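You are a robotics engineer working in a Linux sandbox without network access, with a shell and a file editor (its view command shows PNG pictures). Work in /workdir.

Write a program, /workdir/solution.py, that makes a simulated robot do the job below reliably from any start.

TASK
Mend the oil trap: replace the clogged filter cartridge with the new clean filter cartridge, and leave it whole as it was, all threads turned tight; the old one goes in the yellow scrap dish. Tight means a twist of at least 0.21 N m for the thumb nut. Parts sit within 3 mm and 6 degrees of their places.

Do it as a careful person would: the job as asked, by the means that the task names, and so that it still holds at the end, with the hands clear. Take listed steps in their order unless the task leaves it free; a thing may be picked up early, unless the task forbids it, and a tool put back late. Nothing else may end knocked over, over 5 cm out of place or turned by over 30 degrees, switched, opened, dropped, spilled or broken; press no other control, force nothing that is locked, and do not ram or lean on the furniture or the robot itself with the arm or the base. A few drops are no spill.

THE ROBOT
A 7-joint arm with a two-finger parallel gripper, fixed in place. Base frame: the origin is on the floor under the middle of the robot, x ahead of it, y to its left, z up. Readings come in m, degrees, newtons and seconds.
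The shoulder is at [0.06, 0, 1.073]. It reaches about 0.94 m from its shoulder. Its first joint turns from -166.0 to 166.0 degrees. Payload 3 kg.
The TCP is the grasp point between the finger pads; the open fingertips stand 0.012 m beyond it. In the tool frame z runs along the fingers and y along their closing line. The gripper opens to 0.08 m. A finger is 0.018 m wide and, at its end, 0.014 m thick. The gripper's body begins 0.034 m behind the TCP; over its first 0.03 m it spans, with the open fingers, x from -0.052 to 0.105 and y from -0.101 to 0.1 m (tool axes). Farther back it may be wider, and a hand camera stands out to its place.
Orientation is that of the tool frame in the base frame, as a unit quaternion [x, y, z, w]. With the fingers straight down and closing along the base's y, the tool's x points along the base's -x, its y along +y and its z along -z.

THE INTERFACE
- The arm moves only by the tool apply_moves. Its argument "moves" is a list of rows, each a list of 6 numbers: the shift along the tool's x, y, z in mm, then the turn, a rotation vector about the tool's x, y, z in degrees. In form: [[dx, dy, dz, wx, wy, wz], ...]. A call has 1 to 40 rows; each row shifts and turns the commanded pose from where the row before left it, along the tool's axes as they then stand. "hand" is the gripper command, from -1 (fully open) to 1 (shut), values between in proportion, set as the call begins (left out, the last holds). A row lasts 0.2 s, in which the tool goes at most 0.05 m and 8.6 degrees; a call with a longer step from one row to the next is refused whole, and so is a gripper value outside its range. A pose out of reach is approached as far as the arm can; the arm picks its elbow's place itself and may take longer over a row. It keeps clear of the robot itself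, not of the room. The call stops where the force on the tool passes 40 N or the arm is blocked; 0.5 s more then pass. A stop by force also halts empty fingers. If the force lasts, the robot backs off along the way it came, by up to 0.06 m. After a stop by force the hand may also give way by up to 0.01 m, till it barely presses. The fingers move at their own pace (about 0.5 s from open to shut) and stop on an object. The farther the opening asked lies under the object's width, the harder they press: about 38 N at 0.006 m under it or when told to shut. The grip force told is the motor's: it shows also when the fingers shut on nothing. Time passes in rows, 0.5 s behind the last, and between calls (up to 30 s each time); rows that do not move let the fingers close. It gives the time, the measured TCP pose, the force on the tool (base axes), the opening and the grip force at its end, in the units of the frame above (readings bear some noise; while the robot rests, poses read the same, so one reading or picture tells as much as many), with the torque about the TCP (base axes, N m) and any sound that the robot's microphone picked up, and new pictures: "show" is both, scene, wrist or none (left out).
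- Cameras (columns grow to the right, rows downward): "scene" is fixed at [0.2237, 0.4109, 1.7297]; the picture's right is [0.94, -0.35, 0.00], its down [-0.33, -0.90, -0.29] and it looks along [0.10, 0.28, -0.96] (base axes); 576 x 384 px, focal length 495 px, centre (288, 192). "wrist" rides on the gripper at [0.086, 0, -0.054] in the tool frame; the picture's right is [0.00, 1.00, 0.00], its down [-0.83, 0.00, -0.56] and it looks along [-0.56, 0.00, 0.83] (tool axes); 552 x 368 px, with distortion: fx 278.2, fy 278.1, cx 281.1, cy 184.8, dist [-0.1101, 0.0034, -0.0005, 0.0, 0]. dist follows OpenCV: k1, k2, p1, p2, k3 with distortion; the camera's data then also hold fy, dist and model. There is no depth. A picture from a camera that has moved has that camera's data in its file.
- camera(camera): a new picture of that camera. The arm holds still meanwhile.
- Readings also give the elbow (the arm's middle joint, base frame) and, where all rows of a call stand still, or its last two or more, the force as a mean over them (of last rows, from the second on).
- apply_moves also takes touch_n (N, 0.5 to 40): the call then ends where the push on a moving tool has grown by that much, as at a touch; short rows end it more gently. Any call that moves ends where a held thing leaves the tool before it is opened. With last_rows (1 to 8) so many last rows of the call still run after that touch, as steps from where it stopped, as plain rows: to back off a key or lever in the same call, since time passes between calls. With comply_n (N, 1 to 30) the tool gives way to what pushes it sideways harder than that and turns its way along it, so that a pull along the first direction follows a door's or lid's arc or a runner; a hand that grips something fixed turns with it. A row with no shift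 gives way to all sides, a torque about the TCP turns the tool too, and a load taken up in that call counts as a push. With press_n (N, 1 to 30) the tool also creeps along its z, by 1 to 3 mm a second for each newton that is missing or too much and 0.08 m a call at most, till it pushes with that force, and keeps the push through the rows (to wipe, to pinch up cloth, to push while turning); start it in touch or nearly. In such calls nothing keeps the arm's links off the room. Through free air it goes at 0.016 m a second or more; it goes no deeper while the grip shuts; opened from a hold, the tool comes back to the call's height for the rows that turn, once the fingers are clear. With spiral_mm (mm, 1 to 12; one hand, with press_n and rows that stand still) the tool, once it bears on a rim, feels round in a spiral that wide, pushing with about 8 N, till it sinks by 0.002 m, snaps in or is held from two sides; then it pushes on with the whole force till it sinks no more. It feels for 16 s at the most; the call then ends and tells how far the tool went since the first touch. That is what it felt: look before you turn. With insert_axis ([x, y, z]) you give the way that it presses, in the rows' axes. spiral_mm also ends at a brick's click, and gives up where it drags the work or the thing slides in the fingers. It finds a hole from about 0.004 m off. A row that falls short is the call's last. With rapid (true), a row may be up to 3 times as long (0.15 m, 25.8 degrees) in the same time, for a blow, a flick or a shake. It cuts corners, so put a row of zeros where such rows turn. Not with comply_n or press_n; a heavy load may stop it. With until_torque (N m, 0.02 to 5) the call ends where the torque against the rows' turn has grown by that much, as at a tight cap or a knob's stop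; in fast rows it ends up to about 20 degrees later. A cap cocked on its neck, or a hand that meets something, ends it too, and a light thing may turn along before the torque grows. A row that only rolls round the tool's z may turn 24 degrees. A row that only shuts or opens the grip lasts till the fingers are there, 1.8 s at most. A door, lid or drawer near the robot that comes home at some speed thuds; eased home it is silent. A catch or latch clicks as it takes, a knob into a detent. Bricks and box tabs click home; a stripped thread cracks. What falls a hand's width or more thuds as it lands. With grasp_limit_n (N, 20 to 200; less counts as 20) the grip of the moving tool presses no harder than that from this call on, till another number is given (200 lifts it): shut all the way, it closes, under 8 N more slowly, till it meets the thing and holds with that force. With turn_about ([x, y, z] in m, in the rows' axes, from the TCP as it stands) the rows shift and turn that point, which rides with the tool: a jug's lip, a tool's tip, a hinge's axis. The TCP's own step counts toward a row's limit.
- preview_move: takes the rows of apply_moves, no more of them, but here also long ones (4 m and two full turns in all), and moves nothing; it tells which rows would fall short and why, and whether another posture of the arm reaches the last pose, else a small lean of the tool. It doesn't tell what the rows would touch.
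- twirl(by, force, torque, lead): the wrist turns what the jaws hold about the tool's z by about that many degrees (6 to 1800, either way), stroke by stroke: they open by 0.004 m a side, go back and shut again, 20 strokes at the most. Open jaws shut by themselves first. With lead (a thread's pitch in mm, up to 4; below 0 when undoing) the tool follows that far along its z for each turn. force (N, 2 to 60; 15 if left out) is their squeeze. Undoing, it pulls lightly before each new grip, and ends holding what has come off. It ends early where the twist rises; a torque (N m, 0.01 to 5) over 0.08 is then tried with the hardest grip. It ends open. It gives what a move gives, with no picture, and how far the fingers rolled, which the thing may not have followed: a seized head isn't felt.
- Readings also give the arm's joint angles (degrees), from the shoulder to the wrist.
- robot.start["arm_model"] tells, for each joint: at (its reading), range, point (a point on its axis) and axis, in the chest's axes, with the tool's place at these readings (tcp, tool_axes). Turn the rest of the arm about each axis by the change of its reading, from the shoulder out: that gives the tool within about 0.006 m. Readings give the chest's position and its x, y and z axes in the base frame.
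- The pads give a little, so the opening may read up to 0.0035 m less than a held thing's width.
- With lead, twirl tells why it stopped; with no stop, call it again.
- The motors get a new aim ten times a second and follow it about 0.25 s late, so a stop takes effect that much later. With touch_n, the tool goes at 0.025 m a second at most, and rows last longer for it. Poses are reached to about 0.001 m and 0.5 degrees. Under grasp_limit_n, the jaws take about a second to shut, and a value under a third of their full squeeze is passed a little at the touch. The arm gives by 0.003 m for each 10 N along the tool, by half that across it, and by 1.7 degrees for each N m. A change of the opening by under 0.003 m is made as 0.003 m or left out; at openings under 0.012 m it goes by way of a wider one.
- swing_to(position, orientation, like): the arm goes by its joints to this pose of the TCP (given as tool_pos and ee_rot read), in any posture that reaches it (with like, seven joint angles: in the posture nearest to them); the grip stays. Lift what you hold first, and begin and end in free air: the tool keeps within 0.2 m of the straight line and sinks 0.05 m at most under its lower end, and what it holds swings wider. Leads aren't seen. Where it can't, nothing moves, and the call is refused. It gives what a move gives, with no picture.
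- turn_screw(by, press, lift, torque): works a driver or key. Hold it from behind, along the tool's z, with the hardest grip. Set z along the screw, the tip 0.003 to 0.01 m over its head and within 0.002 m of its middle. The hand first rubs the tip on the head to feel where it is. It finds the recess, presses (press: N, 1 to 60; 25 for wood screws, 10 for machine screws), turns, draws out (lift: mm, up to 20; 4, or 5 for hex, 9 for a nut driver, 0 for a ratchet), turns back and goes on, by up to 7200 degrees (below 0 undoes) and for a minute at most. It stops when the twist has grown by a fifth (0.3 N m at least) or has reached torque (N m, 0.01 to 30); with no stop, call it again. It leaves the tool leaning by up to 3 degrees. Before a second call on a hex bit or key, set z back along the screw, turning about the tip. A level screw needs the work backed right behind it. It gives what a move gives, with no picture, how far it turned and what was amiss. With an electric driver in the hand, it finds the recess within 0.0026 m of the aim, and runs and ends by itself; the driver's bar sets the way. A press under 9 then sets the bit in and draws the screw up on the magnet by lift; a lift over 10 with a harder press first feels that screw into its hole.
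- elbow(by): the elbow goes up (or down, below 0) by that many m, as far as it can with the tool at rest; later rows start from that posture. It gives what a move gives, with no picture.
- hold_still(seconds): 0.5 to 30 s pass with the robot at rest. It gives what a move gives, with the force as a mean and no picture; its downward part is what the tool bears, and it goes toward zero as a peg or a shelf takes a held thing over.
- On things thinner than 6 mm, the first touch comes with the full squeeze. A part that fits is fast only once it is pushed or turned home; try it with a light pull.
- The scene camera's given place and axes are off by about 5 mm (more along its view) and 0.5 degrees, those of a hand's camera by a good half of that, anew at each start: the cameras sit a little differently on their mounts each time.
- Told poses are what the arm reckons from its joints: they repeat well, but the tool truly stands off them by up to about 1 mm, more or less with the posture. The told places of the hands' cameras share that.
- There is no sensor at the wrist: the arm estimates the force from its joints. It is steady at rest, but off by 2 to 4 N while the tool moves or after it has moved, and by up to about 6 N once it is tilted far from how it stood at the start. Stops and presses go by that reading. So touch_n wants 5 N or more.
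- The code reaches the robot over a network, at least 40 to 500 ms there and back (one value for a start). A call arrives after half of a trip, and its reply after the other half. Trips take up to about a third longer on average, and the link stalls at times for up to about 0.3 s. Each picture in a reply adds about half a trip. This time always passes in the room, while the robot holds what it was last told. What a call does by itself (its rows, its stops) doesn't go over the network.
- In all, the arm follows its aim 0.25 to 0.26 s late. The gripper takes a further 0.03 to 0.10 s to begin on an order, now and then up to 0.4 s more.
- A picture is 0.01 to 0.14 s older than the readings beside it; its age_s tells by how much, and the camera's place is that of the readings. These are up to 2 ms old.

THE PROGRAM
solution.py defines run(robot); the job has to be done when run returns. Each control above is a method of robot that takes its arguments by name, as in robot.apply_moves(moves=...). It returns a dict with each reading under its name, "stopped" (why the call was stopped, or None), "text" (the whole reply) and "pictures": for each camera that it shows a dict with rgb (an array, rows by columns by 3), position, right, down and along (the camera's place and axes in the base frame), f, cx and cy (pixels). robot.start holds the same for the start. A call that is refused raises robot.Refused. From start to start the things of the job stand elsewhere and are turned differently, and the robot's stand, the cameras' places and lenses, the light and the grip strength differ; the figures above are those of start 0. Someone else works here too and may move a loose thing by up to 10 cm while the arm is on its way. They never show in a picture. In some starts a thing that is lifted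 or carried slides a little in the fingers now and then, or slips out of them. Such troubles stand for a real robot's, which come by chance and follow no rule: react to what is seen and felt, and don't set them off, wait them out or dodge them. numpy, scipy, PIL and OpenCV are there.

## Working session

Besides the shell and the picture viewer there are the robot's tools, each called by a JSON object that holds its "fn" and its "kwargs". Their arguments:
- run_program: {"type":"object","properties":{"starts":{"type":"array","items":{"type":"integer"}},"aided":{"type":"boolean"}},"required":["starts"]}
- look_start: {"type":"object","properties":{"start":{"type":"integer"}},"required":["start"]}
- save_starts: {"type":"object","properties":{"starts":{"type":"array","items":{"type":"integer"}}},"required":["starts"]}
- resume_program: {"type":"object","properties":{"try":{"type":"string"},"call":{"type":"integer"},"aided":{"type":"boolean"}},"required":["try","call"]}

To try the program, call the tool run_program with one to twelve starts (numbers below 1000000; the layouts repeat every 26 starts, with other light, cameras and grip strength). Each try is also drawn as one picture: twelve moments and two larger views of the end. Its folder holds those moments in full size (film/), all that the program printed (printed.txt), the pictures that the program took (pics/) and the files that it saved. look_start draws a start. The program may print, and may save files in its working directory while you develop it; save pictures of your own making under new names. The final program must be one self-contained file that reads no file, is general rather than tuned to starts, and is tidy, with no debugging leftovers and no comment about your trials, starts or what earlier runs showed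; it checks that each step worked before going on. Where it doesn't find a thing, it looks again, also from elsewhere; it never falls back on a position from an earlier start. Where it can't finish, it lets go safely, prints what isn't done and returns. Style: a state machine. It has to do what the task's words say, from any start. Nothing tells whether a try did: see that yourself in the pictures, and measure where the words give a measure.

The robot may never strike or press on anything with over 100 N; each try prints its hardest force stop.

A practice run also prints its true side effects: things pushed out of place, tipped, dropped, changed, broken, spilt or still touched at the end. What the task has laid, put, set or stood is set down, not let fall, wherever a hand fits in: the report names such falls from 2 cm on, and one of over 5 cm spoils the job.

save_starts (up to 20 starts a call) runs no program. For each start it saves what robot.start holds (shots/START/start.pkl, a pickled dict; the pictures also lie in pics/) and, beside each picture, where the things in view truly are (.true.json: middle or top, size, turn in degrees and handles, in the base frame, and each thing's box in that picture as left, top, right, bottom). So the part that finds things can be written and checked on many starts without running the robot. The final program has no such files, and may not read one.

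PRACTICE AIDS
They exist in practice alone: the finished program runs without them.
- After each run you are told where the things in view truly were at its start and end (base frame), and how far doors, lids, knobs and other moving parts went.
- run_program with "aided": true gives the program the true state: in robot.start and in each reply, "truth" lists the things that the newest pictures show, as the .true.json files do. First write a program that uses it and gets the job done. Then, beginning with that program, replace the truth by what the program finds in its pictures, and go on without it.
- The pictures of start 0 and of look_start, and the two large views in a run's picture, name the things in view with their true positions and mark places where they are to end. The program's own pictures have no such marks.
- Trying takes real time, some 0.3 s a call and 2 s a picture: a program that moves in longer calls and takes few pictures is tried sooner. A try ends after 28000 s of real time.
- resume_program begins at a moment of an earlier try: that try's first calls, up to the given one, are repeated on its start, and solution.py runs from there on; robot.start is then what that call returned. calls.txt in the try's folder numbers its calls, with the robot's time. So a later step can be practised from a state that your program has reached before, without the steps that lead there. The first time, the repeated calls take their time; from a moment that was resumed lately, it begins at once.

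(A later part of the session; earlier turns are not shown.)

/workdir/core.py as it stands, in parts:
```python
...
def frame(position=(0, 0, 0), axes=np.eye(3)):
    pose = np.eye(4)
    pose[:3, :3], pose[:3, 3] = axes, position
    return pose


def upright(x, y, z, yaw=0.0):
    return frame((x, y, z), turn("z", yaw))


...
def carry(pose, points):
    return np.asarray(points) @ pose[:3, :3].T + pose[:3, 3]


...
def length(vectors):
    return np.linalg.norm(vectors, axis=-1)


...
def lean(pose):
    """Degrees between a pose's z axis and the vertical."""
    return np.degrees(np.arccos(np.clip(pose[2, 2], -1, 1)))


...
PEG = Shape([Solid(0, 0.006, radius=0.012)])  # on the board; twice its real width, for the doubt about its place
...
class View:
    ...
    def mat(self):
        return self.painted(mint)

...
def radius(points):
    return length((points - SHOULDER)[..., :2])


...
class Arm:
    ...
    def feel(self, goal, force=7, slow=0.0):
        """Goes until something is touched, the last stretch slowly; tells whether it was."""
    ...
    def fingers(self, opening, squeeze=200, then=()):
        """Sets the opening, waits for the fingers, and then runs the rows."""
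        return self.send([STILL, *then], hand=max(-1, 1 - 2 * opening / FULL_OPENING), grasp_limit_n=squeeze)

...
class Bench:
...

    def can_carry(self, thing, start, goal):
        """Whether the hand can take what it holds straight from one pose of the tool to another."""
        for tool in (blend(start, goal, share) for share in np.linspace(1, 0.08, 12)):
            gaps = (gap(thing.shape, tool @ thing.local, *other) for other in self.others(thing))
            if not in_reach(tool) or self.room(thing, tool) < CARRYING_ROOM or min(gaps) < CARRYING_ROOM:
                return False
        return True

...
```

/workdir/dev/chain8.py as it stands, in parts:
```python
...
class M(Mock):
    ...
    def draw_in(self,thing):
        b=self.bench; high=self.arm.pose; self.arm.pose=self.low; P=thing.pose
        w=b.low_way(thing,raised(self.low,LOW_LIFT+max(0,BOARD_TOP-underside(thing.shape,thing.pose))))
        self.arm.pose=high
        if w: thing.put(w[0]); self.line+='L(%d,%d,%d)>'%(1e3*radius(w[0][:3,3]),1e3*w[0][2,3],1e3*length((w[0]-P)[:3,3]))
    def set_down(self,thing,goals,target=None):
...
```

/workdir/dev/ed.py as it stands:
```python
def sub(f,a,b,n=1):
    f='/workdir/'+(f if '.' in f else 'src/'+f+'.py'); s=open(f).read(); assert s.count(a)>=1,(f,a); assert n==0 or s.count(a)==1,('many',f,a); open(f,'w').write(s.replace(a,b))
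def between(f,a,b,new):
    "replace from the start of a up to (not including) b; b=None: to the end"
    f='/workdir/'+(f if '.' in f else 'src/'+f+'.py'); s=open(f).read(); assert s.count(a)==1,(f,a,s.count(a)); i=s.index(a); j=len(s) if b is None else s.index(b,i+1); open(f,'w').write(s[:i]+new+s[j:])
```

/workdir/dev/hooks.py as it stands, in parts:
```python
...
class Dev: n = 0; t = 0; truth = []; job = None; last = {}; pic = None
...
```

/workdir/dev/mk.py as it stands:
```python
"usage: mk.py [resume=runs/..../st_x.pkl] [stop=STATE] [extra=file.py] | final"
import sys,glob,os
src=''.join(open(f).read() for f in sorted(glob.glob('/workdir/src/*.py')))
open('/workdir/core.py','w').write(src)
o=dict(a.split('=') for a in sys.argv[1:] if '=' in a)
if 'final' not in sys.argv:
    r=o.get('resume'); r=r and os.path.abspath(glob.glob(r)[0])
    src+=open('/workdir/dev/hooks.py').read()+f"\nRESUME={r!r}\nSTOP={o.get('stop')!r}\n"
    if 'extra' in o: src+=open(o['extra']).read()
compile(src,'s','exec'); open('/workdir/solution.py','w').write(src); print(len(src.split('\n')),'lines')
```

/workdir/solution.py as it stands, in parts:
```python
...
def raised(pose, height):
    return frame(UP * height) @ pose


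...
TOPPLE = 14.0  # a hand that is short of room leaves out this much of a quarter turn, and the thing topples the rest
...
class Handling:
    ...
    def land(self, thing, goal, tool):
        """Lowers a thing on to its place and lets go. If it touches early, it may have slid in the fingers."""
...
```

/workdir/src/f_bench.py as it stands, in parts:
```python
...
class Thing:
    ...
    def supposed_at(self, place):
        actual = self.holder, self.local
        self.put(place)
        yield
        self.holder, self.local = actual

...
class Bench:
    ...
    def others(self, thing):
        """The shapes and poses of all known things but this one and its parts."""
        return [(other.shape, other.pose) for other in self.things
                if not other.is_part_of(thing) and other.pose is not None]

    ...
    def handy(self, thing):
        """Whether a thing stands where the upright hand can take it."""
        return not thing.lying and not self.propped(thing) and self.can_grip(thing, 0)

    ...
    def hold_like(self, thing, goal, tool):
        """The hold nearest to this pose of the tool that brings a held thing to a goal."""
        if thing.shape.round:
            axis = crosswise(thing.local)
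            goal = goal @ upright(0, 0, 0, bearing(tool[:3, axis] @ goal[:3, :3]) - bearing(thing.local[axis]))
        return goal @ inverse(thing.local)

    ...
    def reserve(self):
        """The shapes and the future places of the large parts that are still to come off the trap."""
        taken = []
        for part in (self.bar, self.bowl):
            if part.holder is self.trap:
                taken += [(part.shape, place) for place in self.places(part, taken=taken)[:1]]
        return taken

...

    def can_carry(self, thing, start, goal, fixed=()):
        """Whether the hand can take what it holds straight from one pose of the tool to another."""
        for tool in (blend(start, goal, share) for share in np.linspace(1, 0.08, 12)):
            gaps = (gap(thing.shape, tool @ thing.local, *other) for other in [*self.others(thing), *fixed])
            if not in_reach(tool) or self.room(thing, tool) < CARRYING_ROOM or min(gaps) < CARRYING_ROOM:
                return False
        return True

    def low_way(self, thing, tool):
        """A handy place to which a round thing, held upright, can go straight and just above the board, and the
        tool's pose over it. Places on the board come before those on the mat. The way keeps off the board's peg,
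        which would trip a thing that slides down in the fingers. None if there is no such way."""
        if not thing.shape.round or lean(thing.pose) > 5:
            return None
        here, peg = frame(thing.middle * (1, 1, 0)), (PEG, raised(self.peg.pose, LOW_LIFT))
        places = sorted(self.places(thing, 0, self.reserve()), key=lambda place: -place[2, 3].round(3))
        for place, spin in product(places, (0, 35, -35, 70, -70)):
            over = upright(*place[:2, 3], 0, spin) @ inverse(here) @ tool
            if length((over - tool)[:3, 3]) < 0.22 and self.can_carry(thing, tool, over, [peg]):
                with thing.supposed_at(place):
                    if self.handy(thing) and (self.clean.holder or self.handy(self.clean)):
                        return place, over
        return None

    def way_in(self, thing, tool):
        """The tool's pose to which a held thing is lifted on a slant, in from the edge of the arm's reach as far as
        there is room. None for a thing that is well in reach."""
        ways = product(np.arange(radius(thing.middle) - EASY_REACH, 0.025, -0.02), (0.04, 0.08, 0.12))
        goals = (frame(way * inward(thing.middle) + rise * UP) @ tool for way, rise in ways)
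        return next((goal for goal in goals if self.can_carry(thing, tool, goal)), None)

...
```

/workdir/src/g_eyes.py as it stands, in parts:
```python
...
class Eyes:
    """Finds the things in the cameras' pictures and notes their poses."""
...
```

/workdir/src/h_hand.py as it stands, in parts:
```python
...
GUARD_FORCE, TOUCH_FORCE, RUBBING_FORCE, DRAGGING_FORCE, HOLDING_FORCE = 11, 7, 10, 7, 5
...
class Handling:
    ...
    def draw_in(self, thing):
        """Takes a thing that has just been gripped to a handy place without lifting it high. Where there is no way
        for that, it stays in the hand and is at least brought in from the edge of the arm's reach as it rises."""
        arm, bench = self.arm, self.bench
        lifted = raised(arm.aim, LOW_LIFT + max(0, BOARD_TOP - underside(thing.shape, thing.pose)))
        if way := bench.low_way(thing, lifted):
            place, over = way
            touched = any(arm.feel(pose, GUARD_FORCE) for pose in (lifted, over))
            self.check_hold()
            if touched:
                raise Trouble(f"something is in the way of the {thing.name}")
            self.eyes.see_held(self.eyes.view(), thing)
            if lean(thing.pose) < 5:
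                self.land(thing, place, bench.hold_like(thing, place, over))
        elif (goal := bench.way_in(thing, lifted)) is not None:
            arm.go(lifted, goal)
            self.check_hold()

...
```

View /tmp/a.png

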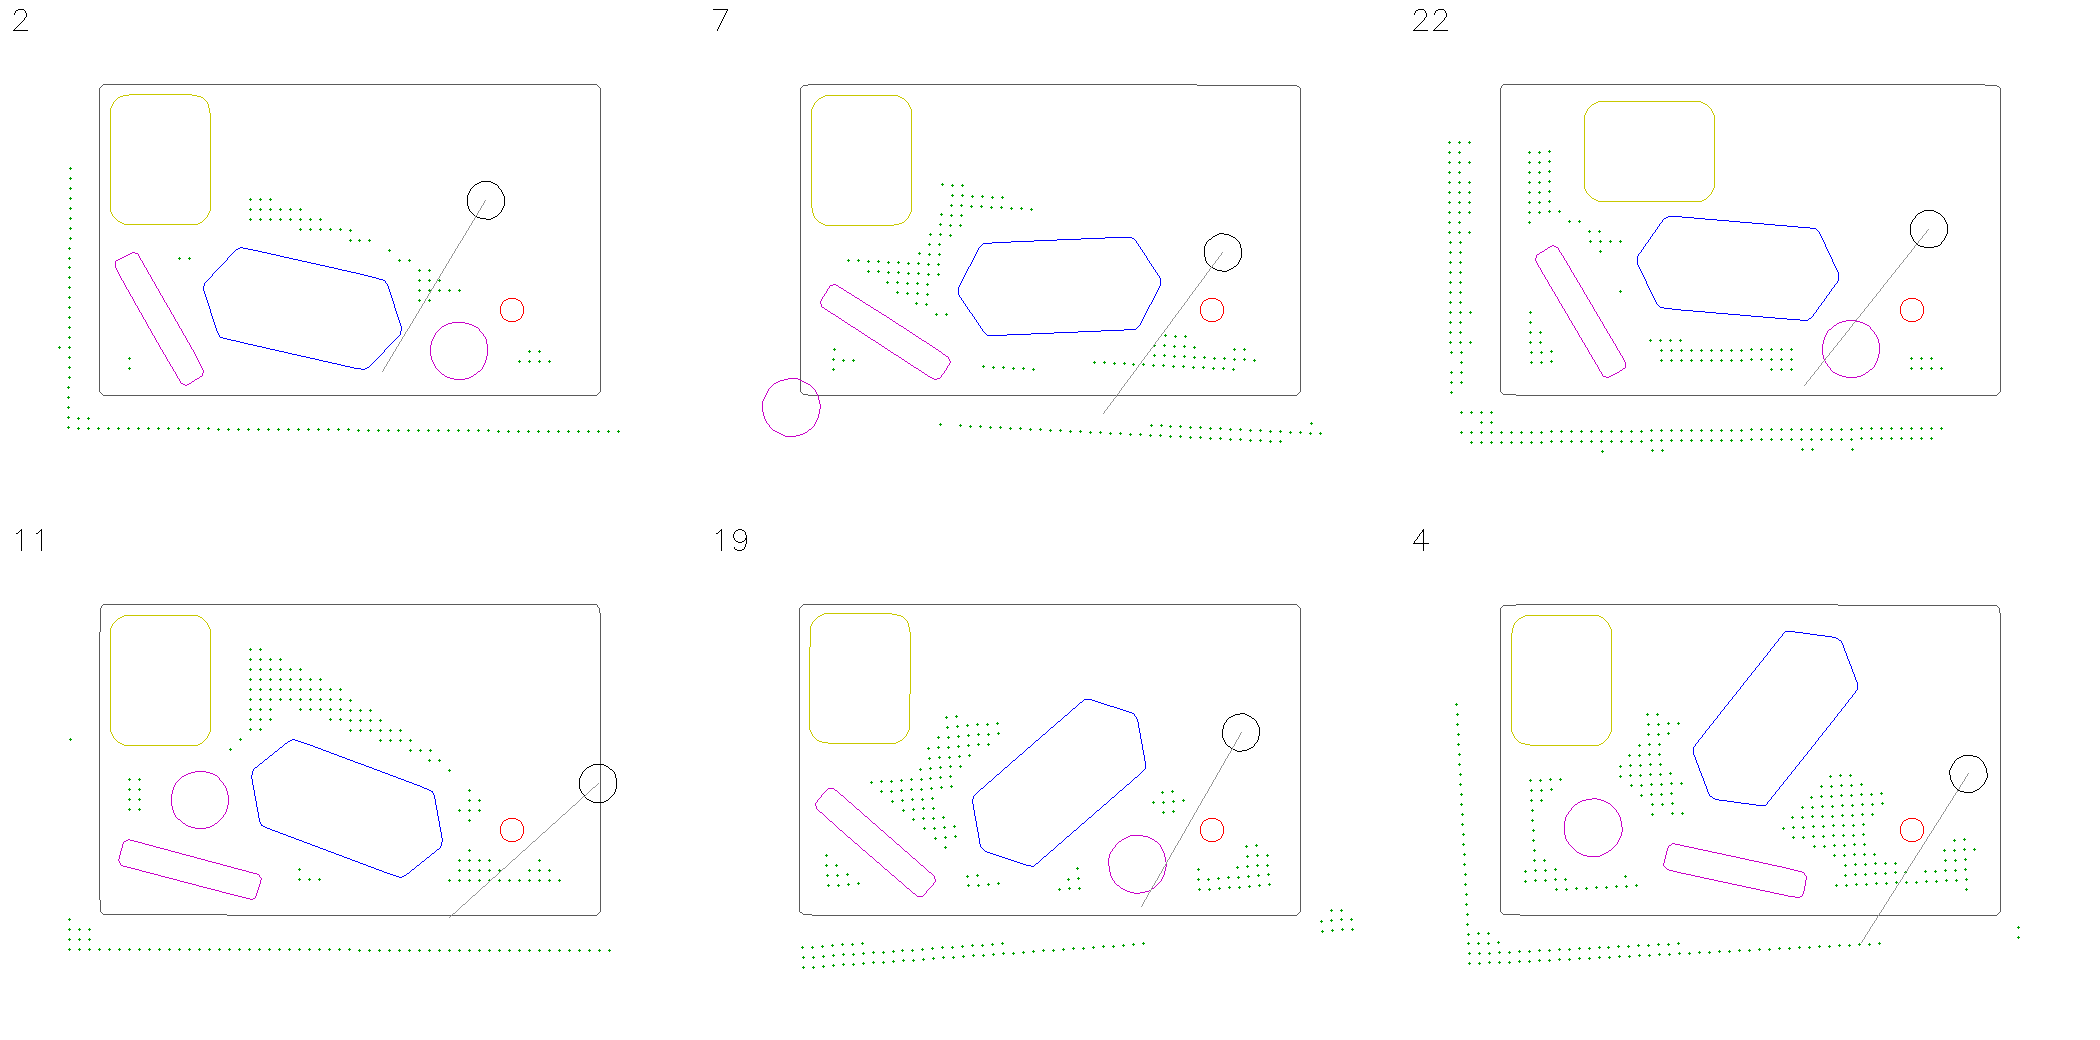

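```bash
cd /workdir && cat > /tmp/e1.py <<'E'
import sys; sys.path.insert(0,'dev')
from ed import *
sub('f_bench','[*self.others(thing), *fixed])\n','self.others(thing))\n')
sub('f_bench','def can_carry(self, thing, start, goal, fixed=()):','def can_carry(self, thing, start, goal):')
between('f_bench','''    def low_way(self''','''    def way_in(self''','''    def tracks(self, thing, point):
        """The corners of the ways, straight or bent, on which a thing gets to a point without crossing the board's
        peg; that would trip it if it slid down in the fingers."""
        berth = thing.shape.half_width + PEG.half_width
        for bend in [[]] + [[carry(self.peg.pose, (side * (berth + 0.012), 0, 0))] for side in (1, -1)]:
            line = np.linspace([thing.middle, *bend], [*bend, point], 12)
            distances = length((line - self.peg.middle)[..., :2])
            if distances.min() >= min(berth, distances[0, 0]):
                yield [*bend, point]

    def low_way(self, thing, tool):
        """A handy place to which a round thing, held upright, can go just above the board, and the tool's poses on
        the way there. Places on the board come before those on the mat. None if there is no such way."""
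        if not thing.shape.round or lean(thing.pose) > 5:
            return None
        centred = frame(-thing.middle * (1, 1, 0)) @ tool
        places = sorted(self.places(thing, 0, self.reserve()), key=lambda place: -place[2, 3].round(3))
        for place in (place for place in places if length((place - thing.pose)[:2, 3]) < 0.22):
            for track, spin in product(self.tracks(thing, place[:3, 3]), (0, 35, -35, 70, -70)):
                way = [upright(*point[:2], 0, spin * leg / len(track)) @ centred for leg, point in enumerate(track, 1)]
                if all(self.can_carry(thing, *leg) for leg in reversed([*zip([tool, *way], way)])):
                    with thing.supposed_at(place):
                        if self.handy(thing) and (self.clean.holder or self.handy(self.clean)):
                            return place, way
                    break
        return None

''')
sub('h_hand','''        if way := bench.low_way(thing, lifted):
            place, over = way
            touched = any(arm.feel(pose, GUARD_FORCE) for pose in (lifted, over))
''','''        if plan := bench.low_way(thing, lifted):
            place, way = plan
            touched = any(arm.feel(pose, GUARD_FORCE) for pose in (lifted, *way))
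''')
sub('h_hand','bench.hold_like(thing, place, over))','bench.hold_like(thing, place, way[-1]))')
sub('dev/chain8.py',"self.line+='L(%d,%d,%d)>'%(1e3*radius(w[0][:3,3]),","self.line+='L%d(%d,%d,%d)>'%(len(w[1]),1e3*radius(w[0][:3,3]),")
E
python3 /tmp/e1.py; grep -c FAIL /tmp/n1.txt; tail -1 /tmp/n1.txt; timeout 550 python3 dev/chain8.py o 1 8 2 4 7 11 18 19 22 0
```

```text
0
103 25 c724 s683 d728 0>0>0>0>0>sssss ok 13s
0 2 c868 s699 d793 L2(775,728,172)>0>0>0>0>0>sssss ok 14s
1 4 c837 s856 d800 L1(734,728,141)>T80>0>0>0>0>0>sssssT80> ok 16s
2 7 c837 s751 d777 L2(775,728,112)>0>0>0>0>0>sssss ok 16s
3 11 c870 s699 d715 L1(778,728,103)>0>0>0>0>0>sssss ok 14s
4 18 c800 s739 d845 L1(748,728,53)>0>0>0>0>0>sssss ok 13s
5 19 c862 s789 d804 L1(751,728,144)>0>0>0>0>0>sssss ok 11s
6 22 c873 s759 d806 L2(764,728,139)>0>0>0>0>0>sssss ok 13s
7 0 c816 s759 d785 90>0>0>0>0>0>0>sssss ok 20s
```

```bash
cd /workdir; python3 dev/mk.py resume=runs/102_start594/st_029_RECOVER.pkl stop=BRING_TRAP_NEAR
```

```text
2624 lines
```

{"fn": "resume_program", "kwargs": {"try": "102_start594", "call": 29, "aided": true}}

```text
start 594: the program ran to its end; ended at 101 s after 10 calls; force stops 0; side effects: none; picture: runs/103_start594/film.png
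truly, at the start (base frame, m): oil trap base middle [0.42, 0.642, 0.787], turned -5.0 degrees; clean filter cartridge middle [0.612, 0.68, 0.753], turned -132.0 degrees; trap bowl middle [0.42, 0.642, 0.788], turned -5.0 degrees; clamp bar middle [0.419, 0.642, 0.827], turned -5.0 degrees; thumb nut middle [0.364, 0.647, 0.84], turned -5.0 degrees; thumb nut middle [0.475, 0.636, 0.84], turned -5.0 degrees; clogged filter cartridge middle [0.42, 0.642, 0.78], turned -5.0 degrees; yellow scrap dish top [0.332, 0.759, 0.732], turned -90.0 degrees
truly, at the end (base frame, m): oil trap base middle [0.419, 0.642, 0.787], turned -5.0 degrees; clean filter cartridge middle [0.216, 0.543, 0.753], turned -60.0 degrees; trap bowl middle [0.419, 0.642, 0.788], turned -5.0 degrees; clamp bar middle [0.419, 0.642, 0.827], turned -5.0 degrees; thumb nut middle [0.364, 0.647, 0.84], turned -5.0 degrees; thumb nut middle [0.475, 0.636, 0.84], turned -5.0 degrees; clogged filter cartridge middle [0.419, 0.642, 0.78], turned -5.0 degrees; yellow scrap dish top [0.332, 0.759, 0.732], turned -90.0 degrees; scrap dish middle [0.332, 0.759, 0.74], turned -90.0 degrees; parts board middle [0.434, 0.67, 0.727], turned 0.0 degrees; purple face towel middle [-0.026, 0.75, 0.743], its own corners [[-0.104, 0.678, 0.728], [0.053, 0.672, 0.739], [0.045, 0.814, 0.753], [-0.082, 0.766, 0.763]], 29% lying open; white towel dish middle [-0.025, 0.75, 0.74], turned 0.0 degrees; oil trap leaflet middle [0.327, 0.973, 0.853], turned 3.0 degrees
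calls 39 sim 101s real 37s cpu 8s
```

```bash
cd /workdir && W=220 dev/lg 103_start594 29 45 all; python3 dev/mk.py resume=runs/102_start594/st_013_READY_CARTRIDGE.pkl stop=BRING_TRAP_NEAR
```

```text
[29 0] ===== RECOVER
[30 78] !! TRUE clean cartridge in hand [-16.3 2.6 18.8 60.9] [0.594, 0.572, 0.889] 61 -103.0
[30 78] . apply 28 [ -84.7 0.1 -102.1 0. 0. 0. ] {'touch_n': 22} -> [604.5 551.7 908.9] F [-1.3, 1.2, -0.1] w 0.0367
[30 78] ===== READY_CARTRIDGE
[31 81] . apply 2 [-17.7 56.1 14.7 -2.1 -0.1 -2.7] {} -> [543.8 551.1 908.8] F [-1.3, 1.5, 0.9] w 0.0367
[32 81] see_held clean cartridge None [0.13, 0.33, 0.45, 0.92] err [0.4 5.5 1.8] tilt 66.0/61 tool-err [-4.9 -2.7 1.7] local [-21. 0. 54.1]
[33 88] !! TRUE clean cartridge in hand [ 4.7 1.8 -1.9 6.6] [0.216, 0.546, 0.897] 7 -59.0
[33 88] . apply 12 [-188.2 265.4 3.3 -2.8 66. -24.5] {} -> [210.3 552.7 926. ] F [1.4, 0.9, -1.0] w 0.0367
[34 88] see_held clean cartridge None [0.92, 0.95] err [-0.6 3.8 -3.2] tilt 0.1/7 tool-err [-4. -2.6 1.6] local [-21.2 -0.1 53.4]
[35 90] . apply 1 [-0.2 -0.2 -0.1 -0. 0.3 0.1] {} -> [210.2 552.9 926.1] F [1.2, 0.9, -0.2] w 0.0367
[36 98] . apply 39 [-67.4 0.4 133.7 -0. 0.2 0.1] {'touch_n': 7} -> [210.7 553.7 784.4] F [1.0, 0.4, 0.4] w 0.0367 ["stopped in row 37: the force on the tool changed by as much as was asked; the commanded pose now lies on
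[36 98] lower clean cartridge above -0.8 err [-1.2 4.8 -2.8] tilt 0.1/7 tool-err [-4.8 -2.9 0.8] local [-21.2 -0.1 53.4]
[37 99] !! TRUE clean cartridge in hand [ 5.7 5.3 1.9 -0.1] [0.216, 0.543, 0.753] 0 -60.0
[37 99] . apply 1 [0. 0. 0. 0. 0. 0.] {'hand': -0.3, gl: 200} -> [210.7 553.8 784.4] F [1.0, 0.7, -0.2] w 0.0516
[38 101] !! TRUE clean cartridge at rest [ 1.5 -7.6 0. 0. ] [0.216, 0.543, 0.753] 0 -60.0
[38 101] . apply 6 [ 44.3 -0.5 -88.1 0. 0. 0. ] {} -> [211.3 553.5 883.1] F [0.6, 0.4, -0.7] w 0.0516
[39 101] spot clean cartridge 1.37 [0.65, 1.37] err [ 1.2 1.5 -0. ]
[39 101] let_go clean cartridge err [ 1.2 1.5 -0. ]
[39 101] PRINT calls 39 sim 101s real 37s cpu 8s
2624 lines
```

{"fn": "resume_program", "kwargs": {"try": "102_start594", "call": 13, "aided": true}}

```text
start 594: the program ran to its end; ended at 84 s after 20 calls; force stops 0; side effects: none; picture: runs/104_start594/film.png
truly, at the start (base frame, m): oil trap base middle [0.42, 0.642, 0.787], turned -5.0 degrees; clean filter cartridge middle [0.612, 0.68, 0.753], turned -132.0 degrees; trap bowl middle [0.42, 0.642, 0.788], turned -5.0 degrees; clamp bar middle [0.419, 0.642, 0.827], turned -5.0 degrees; thumb nut middle [0.364, 0.647, 0.84], turned -5.0 degrees; thumb nut middle [0.475, 0.636, 0.84], turned -5.0 degrees; clogged filter cartridge middle [0.42, 0.642, 0.78], turned -5.0 degrees; yellow scrap dish top [0.332, 0.759, 0.732], turned -90.0 degrees
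truly, at the end (base frame, m): oil trap base middle [0.42, 0.642, 0.787], turned -5.0 degrees; clean filter cartridge middle [0.54, 0.541, 0.753], turned -116.0 degrees; trap bowl middle [0.42, 0.642, 0.788], turned -5.0 degrees; clamp bar middle [0.42, 0.642, 0.827], turned -5.0 degrees; thumb nut middle [0.364, 0.647, 0.84], turned -5.0 degrees; thumb nut middle [0.475, 0.636, 0.84], turned -5.0 degrees; clogged filter cartridge middle [0.42, 0.642, 0.78], turned -5.0 degrees; yellow scrap dish top [0.332, 0.759, 0.732], turned -90.0 degrees; parts board middle [0.434, 0.67, 0.727], turned 0.0 degrees; yellow toner plug middle [0.734, 0.692, 0.726], turned -180.0 degrees; purple toner plug middle [0.777, 0.692, 0.726], turned -180.0 degrees; scrap dish middle [0.332, 0.759, 0.74], turned -90.0 degrees; yellow toner plug middle [0.755, 0.752, 0.726], turned -180.0 degrees; red toner plug middle [0.819, 0.692, 0.726], turned -180.0 degrees; purple toner plug middle [0.798, 0.752, 0.726], turned -180.0 degrees; orange toner plug middle [0.862, 0.692, 0.726], turned -180.0 degrees
calls 33 sim 83s real 56s cpu 8s
```

```bash
cd /workdir && W=220 dev/lg 104_start594 20 45 all; cat > /tmp/x_blind.py <<'E'
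_old_see_held = Eyes.see_held
def _blind(self, view, thing):
    if Dev.n > 45: _old_see_held(self, view, thing)
Eyes.see_held = _blind
E
python3 dev/mk.py resume=runs/102_start594/st_029_RECOVER.pkl stop=BRING_TRAP_NEAR extra=/tmp/x_blind.py
```

```text
[20 52] . apply 27 [82.6 0.4 98.8 0.1 0.1 0.2] {'touch_n': 11} -> [612.5 680.5 768.8] F [0.5, 1.2, 0.3] w 0.052
[22 54] . apply 1 [0. 0. 0. 0. 0. 0.] {'hand': 1.0, gl: 25} -> [613. 680.2 768.5] F [-0.5, 1.6, -0.6] w 0.038
[22 54] clasp clean cartridge w 0.038 err [ 0.8 0.8 -0. ] tool-err [-0.8 -0.6 0.6] local [26.5 -0.1 30.6]
[23 59] . apply 5 [ -9.7 -0. -11.5 0. 0. 0. ] {'touch_n': 11} -> [613.1 680.2 783.3] F [-0.6, 1.6, -0.2] w 0.038
[24 63] !! TRUE clean cartridge in hand [ 7.8 1.4 12.5 2.6] [0.637, 0.603, 0.754] 3 -119.0
[24 63] . apply 18 [ 53.6 -44.8 -45.6 0.1 0.1 -0.1] {'touch_n': 11} -> [638.1 601.1 784.1] F [-0.7, 1.5, 0.1] w 0.0363
[25 67] . apply 14 [ 43.5 21.1 -36.4 0.1 -0. -0.1] {'touch_n': 11} -> [604.3 551.4 784.2] F [-0.9, 1.2, -0.3] w 0.0363
[26 67] see_held clean cartridge None [1.22, 0.12, 0.77, 1.14] err [2.5 6.4 2.4] tilt 6.5/3 tool-err [-6.7 -0.9 2.5] local [24.5 0. 48.1]
[27 71] !! TRUE clean cartridge in hand [ 6.9 1.3 -3.1 4.8] [0.542, 0.543, 0.892] 5 -116.0
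[27 71] . apply 8 [ -72.2 57.1 -118.3 -2.1 6.6 -2. ] {} -> [543.9 544.2 921.9] F [-0.2, 0.0, -0.1] w 0.0363
[28 71] see_held clean cartridge None [0.96, 0.99] err [2.7 7.3 0.9] tilt 0.1/5 tool-err [-6.9 -1.3 3.4] local [24.4 0. 48.5]
[29 73] . apply 1 [-0.1 0.1 0.1 0. 0.2 0.1] {} -> [544.1 544.2 921.9] F [0.1, 0.8, -0.1] w 0.0363
[30 80] . apply 39 [ 81.4 -0.6 124.7 0. 0.1 0.1] {'touch_n': 7} -> [543.5 544.3 784.4] F [-1.1, 1.2, 0.6] w 0.0363 ["stopped in row 35: the force on the tool changed by as much as was asked; the commanded pose now lies o
[30 80] lower clean cartridge above 2.4 err [2.4 7.3 0.4] tilt 0.1/5 tool-err [-6.6 -0.9 3.8] local [24.4 0. 48.5]
[31 82] !! TRUE clean cartridge in hand [ 9.8 2.5 -3.5 -0.2] [0.54, 0.541, 0.753] 0 -116.0
[31 82] . apply 1 [0. 0. 0. 0. 0. 0.] {'hand': -0.3, gl: 200} -> [543.5 544.3 784.4] F [-0.9, 1.6, 0.0] w 0.0523
[32 83] !! TRUE clean cartridge at rest [-4.5 -9.6 0. 0. ] [0.54, 0.541, 0.753] 0 -116.0
[32 83] . apply 6 [-54.3 0.5 -83.1 0. 0. -0. ] {} -> [543. 544.2 883.6] F [-1.0, 0.9, 0.5] w 0.0523
[33 83] spot clean cartridge 1.42 [0.27, 1.42] err [1.2 1.6 0. ]
[33 83] let_go clean cartridge err [1.2 1.6 0. ]
[33 83] PRINT calls 33 sim 83s real 56s cpu 8s
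2628 lines
```

{"fn": "resume_program", "kwargs": {"try": "102_start594", "call": 29, "aided": true}}

```text
start 594: the program ran to its end; ended at 240 s after 59 calls; force stops 0; side effects: none; picture: runs/105_start594/film.png
truly, at the start (base frame, m): oil trap base middle [0.42, 0.642, 0.787], turned -5.0 degrees; clean filter cartridge middle [0.612, 0.68, 0.753], turned -132.0 degrees; trap bowl middle [0.42, 0.642, 0.788], turned -5.0 degrees; clamp bar middle [0.419, 0.642, 0.827], turned -5.0 degrees; thumb nut middle [0.364, 0.647, 0.84], turned -5.0 degrees; thumb nut middle [0.475, 0.636, 0.84], turned -5.0 degrees; clogged filter cartridge middle [0.42, 0.642, 0.78], turned -5.0 degrees; yellow scrap dish top [0.332, 0.759, 0.732], turned -90.0 degrees
truly, at the end (base frame, m): oil trap base middle [0.42, 0.642, 0.787], turned -5.0 degrees; clean filter cartridge middle [0.214, 0.549, 0.753], turned -105.0 degrees; trap bowl middle [0.42, 0.642, 0.788], turned -5.0 degrees; clamp bar middle [0.42, 0.642, 0.827], turned -5.0 degrees; thumb nut middle [0.364, 0.647, 0.84], turned -5.0 degrees; thumb nut middle [0.475, 0.636, 0.84], turned -5.0 degrees; clogged filter cartridge middle [0.42, 0.642, 0.78], turned -5.0 degrees; yellow scrap dish top [0.332, 0.759, 0.732], turned -90.0 degrees; scrap dish middle [0.332, 0.759, 0.74], turned -90.0 degrees; parts board middle [0.434, 0.671, 0.727], turned 0.0 degrees; purple face towel middle [-0.026, 0.75, 0.743], its own corners [[-0.104, 0.678, 0.728], [0.053, 0.672, 0.739], [0.045, 0.814, 0.753], [-0.082, 0.766, 0.763]], 29% lying open; white towel dish middle [-0.025, 0.75, 0.74], turned 0.0 degrees; oil trap leaflet middle [0.327, 0.973, 0.853], turned 3.0 degrees
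Trying to stand the clean cartridge within reach: the clean cartridge does not come to rest at its place.
Trying to stand the clean cartridge within reach: the clean cartridge does not come to rest at its place.
calls 88 sim 240s real 202s cpu 41s
```

```bash
cd /workdir && W=200 dev/lg 105_start594 33 60 all; cat > /tmp/e1.py <<'E'
import sys; sys.path.insert(0,'dev')
from ed import *
sub('h_hand','''            if lean(thing.pose) < 5:
                self.land(thing, place, bench.hold_like(thing, place, way[-1]))
''','''            if lean(thing.pose) < TOPPLE:
                self.land(thing, place, raised(arm.aim, (place - thing.pose)[2, 3]))
''')
E
python3 /tmp/e1.py; python3 dev/mk.py final; awk 'length>120' solution.py; grep -n -i "truth\|pickle\|debug" solution.py; cp solution.py /tmp/solution_106.py; rm -rf /tmp/src_106; cp -r src /tmp/src_106
```

```text
[33 81] . apply 1 [-0.3 -0.4 0.3 -0.1 -0.1 0. ] {} -> [544.1 552.4 908.9] F [-0.7, 1.9, 0.2] w 0.0363
[34 88] !! TRUE clean cartridge in hand [-17.1 2.3 19.8 62.7] [0.531, 0.575, 0.756] 63 -99.0
[34 88] . apply 39 [ 95.4 0.5 114.6 -0. -0.1 0. ] {'touch_n': 7} -> [543. 554. 776.1] F [-1.5, 1.9, -0.4] w 0.0363 ["stopped in row 31: the force on the tool changed by as much as was asked; the comma
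[34 88] lower clean cartridge above 7.2 err [ 12.7 -22.6 4.2] tilt 0.3/63 tool-err [ 17.1 -2.3 -19.8] local [27.6 0. 30.2]
[35 88] see_held clean cartridge None [] err [ 12.7 -22.6 4.2] tilt 0.3/63 tool-err [ 17.1 -2.3 -19.8] local [27.6 0. 30.2]
[35 88] PRINT Trying to stand the clean cartridge within reach: the clean cartridge does not come to rest at its place.
[35 88] ===== RECOVER
[36 95] !! TRUE clean cartridge in hand [-15.9 1.4 20.3 59.7] [0.532, 0.575, 0.889] 60 -96.0
[36 95] . apply 28 [ -85.5 0.2 -101.8 0. 0. 0. ] {'touch_n': 22} -> [543. 554.2 910.2] F [-0.9, 2.6, -0.2] w 0.0361
[36 95] ===== READY_CARTRIDGE
[37 98] . apply 6 [-28.1 172.8 24.6 17.9 0.2 21.1] {} -> [364.9 552.4 909.5] F [-0.4, 2.2, 0.6] w 0.0361
[38 98] see_held clean cartridge None [] err [ -1.1 -24.4 5.6] tilt 0.3/60 tool-err [ 15.1 -0.2 -20. ] local [27.6 0. 30.2]
[39 100] . apply 1 [ 0. 0.2 -0. 0.1 0.1 0.2] {} -> [364.5 552.3 909. ] F [-1.2, 1.2, -0.3] w 0.0361
[40 105] . apply 39 [ 95.4 0.2 114.7 -0. -0.1 -0.1] {'touch_n': 7} -> [365. 553.3 793.2] F [-0.6, 1.3, -0.8] w 0.0361 ["stopped in row 26: the force on the tool changed by as much as was asked; the co
[40 105] lower clean cartridge above 24.3 err [ -0.1 -24.6 5.3] tilt 0.2/61 tool-err [ 15.5 -1.4 -19.7] local [27.6 0. 30.2]
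[41 105] see_held clean cartridge None [] err [ -0.1 -24.6 5.3] tilt 0.2/61 tool-err [ 15.5 -1.4 -19.7] local [27.6 0. 30.2]
[42 107] . apply 39 [36.2 -0. 43.7 0. 0. 0. ] {'touch_n': 7} -> [365.4 551.8 790.5] F [-1.5, -0.9, 1.8] w 0.0361 ["stopped in row 6: the force on the tool changed by as much as was asked; the commande
[43 108] !! TRUE clean cartridge at rest [ 48.7 9.1 -27.6 89.7] [0.414, 0.559, 0.747] 90 -177.0
[43 108] . apply 1 [0. 0. 0. 0. 0. 0.] {'hand': -0.3, gl: 200} -> [364.9 553.2 790.4] F [-1.6, 0.9, 0.5] w 0.0523
[44 109] !! TRUE clean cartridge at rest [78.7 11.1 -6. 90. ] [0.444, 0.561, 0.747] 90 3.0
[44 109] . apply 1 [0. 0. 0. 0. 0. 0.] {'hand': -0.3, gl: 200} -> [364.9 553.2 790.5] F [-1.6, 0.9, 0.6] w 0.0523
[45 111] . apply 7 [-67.3 0.2 -81.6 0. 0. 0. ] {} -> [364.6 553. 896.2] F [-1.4, 1.8, -0.3] w 0.0523
[46 114] . apply 9 [ 39. 20.8 -135.6 8.4 39.8 23.5] {} -> [ 321. 471. 1009.7] F [0.4, 0.6, -0.8] w 0.0523
[48 118] . apply 14 [ -8.5 -125.9 0. -0.2 -0. -109.9] {} -> [ 454.3 536.4 1009.6] F [0.1, 0.2, -0.2] w 0.0523
[50 124] . apply 24 [ -7.3 107.5 -0.1 0. -0.3 190.1] {} -> [ 280.1 580. 1010.6] F [-0.4, 1.1, -0.8] w 0.0523
[51 124] spot_tumbled clean cartridge 1.20 [0.9, 1.26, 1.02] err [ 1.8 1.5 -0.5] tilt 90.0/90 round [0.3653, 0.5499, 0.753] 0.16
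[52 138] !! TRUE clean cartridge at rest [-1.8 -1.5 0.5 0. ] [0.446, 0.561, 0.747] 90 3.0
[52 138] . apply 10 [-126.2 -72.7 120.3 0.1 0.1 -74.7] {} -> [431.1 539.1 890.8] F [-0.3, 1.3, 0.7] w 0.0523
[53 138] . apply 1 [ 1.2 -0.5 0.8 0.2 -0.3 0.5] {} -> [430.5 537.7 889.3] F [0.1, 1.5, -0.2] w 0.0523
[55 142] . apply 14 [ -2.9 -42. -0.3 -0.1 0.1 -110.1] {} -> [477.5 553.6 889.3] F [0.8, 1.0, -1.1] w 0.0523
[56 143] . apply 1 [-1. -1.2 -0.7 -0.1 0.1 0.1] {} -> [475.7 555.4 890.3] F [0.1, 0.5, -0.6] w 0.0523
[58 149] . apply 24 [ -2.4 35.5 0.1 -0.3 -0.1 189.9] {} -> [420.3 575.8 889.6] F [-0.2, 1.0, -0.9] w 0.0523
[59 149] spot_tumbled clean cartridge 1.19 [1.11, 1.23, 1.08] err [ 1.5 1. -0.5] tilt 90.0/90 round [0.4478, 0.5625, 0.7465] 0.05
[59 149] seek clean cartridge err [ 1.5 1. -0.5] tilt 90.0/90
[59 149] PRINT Trying to stand the clean cartridge within reach: the clean cartridge does not come to rest at its place.
[59 149] ===== RECOVER
[60 161] . apply 2 [0. 0. 0. 0. 0. 0.] {'touch_n': 22} -> [420.7 575.7 889.8] F [-0.2, 1.0, -0.9] w 0.0523
[60 161] ===== READY_CARTRIDGE
2499 lines
```

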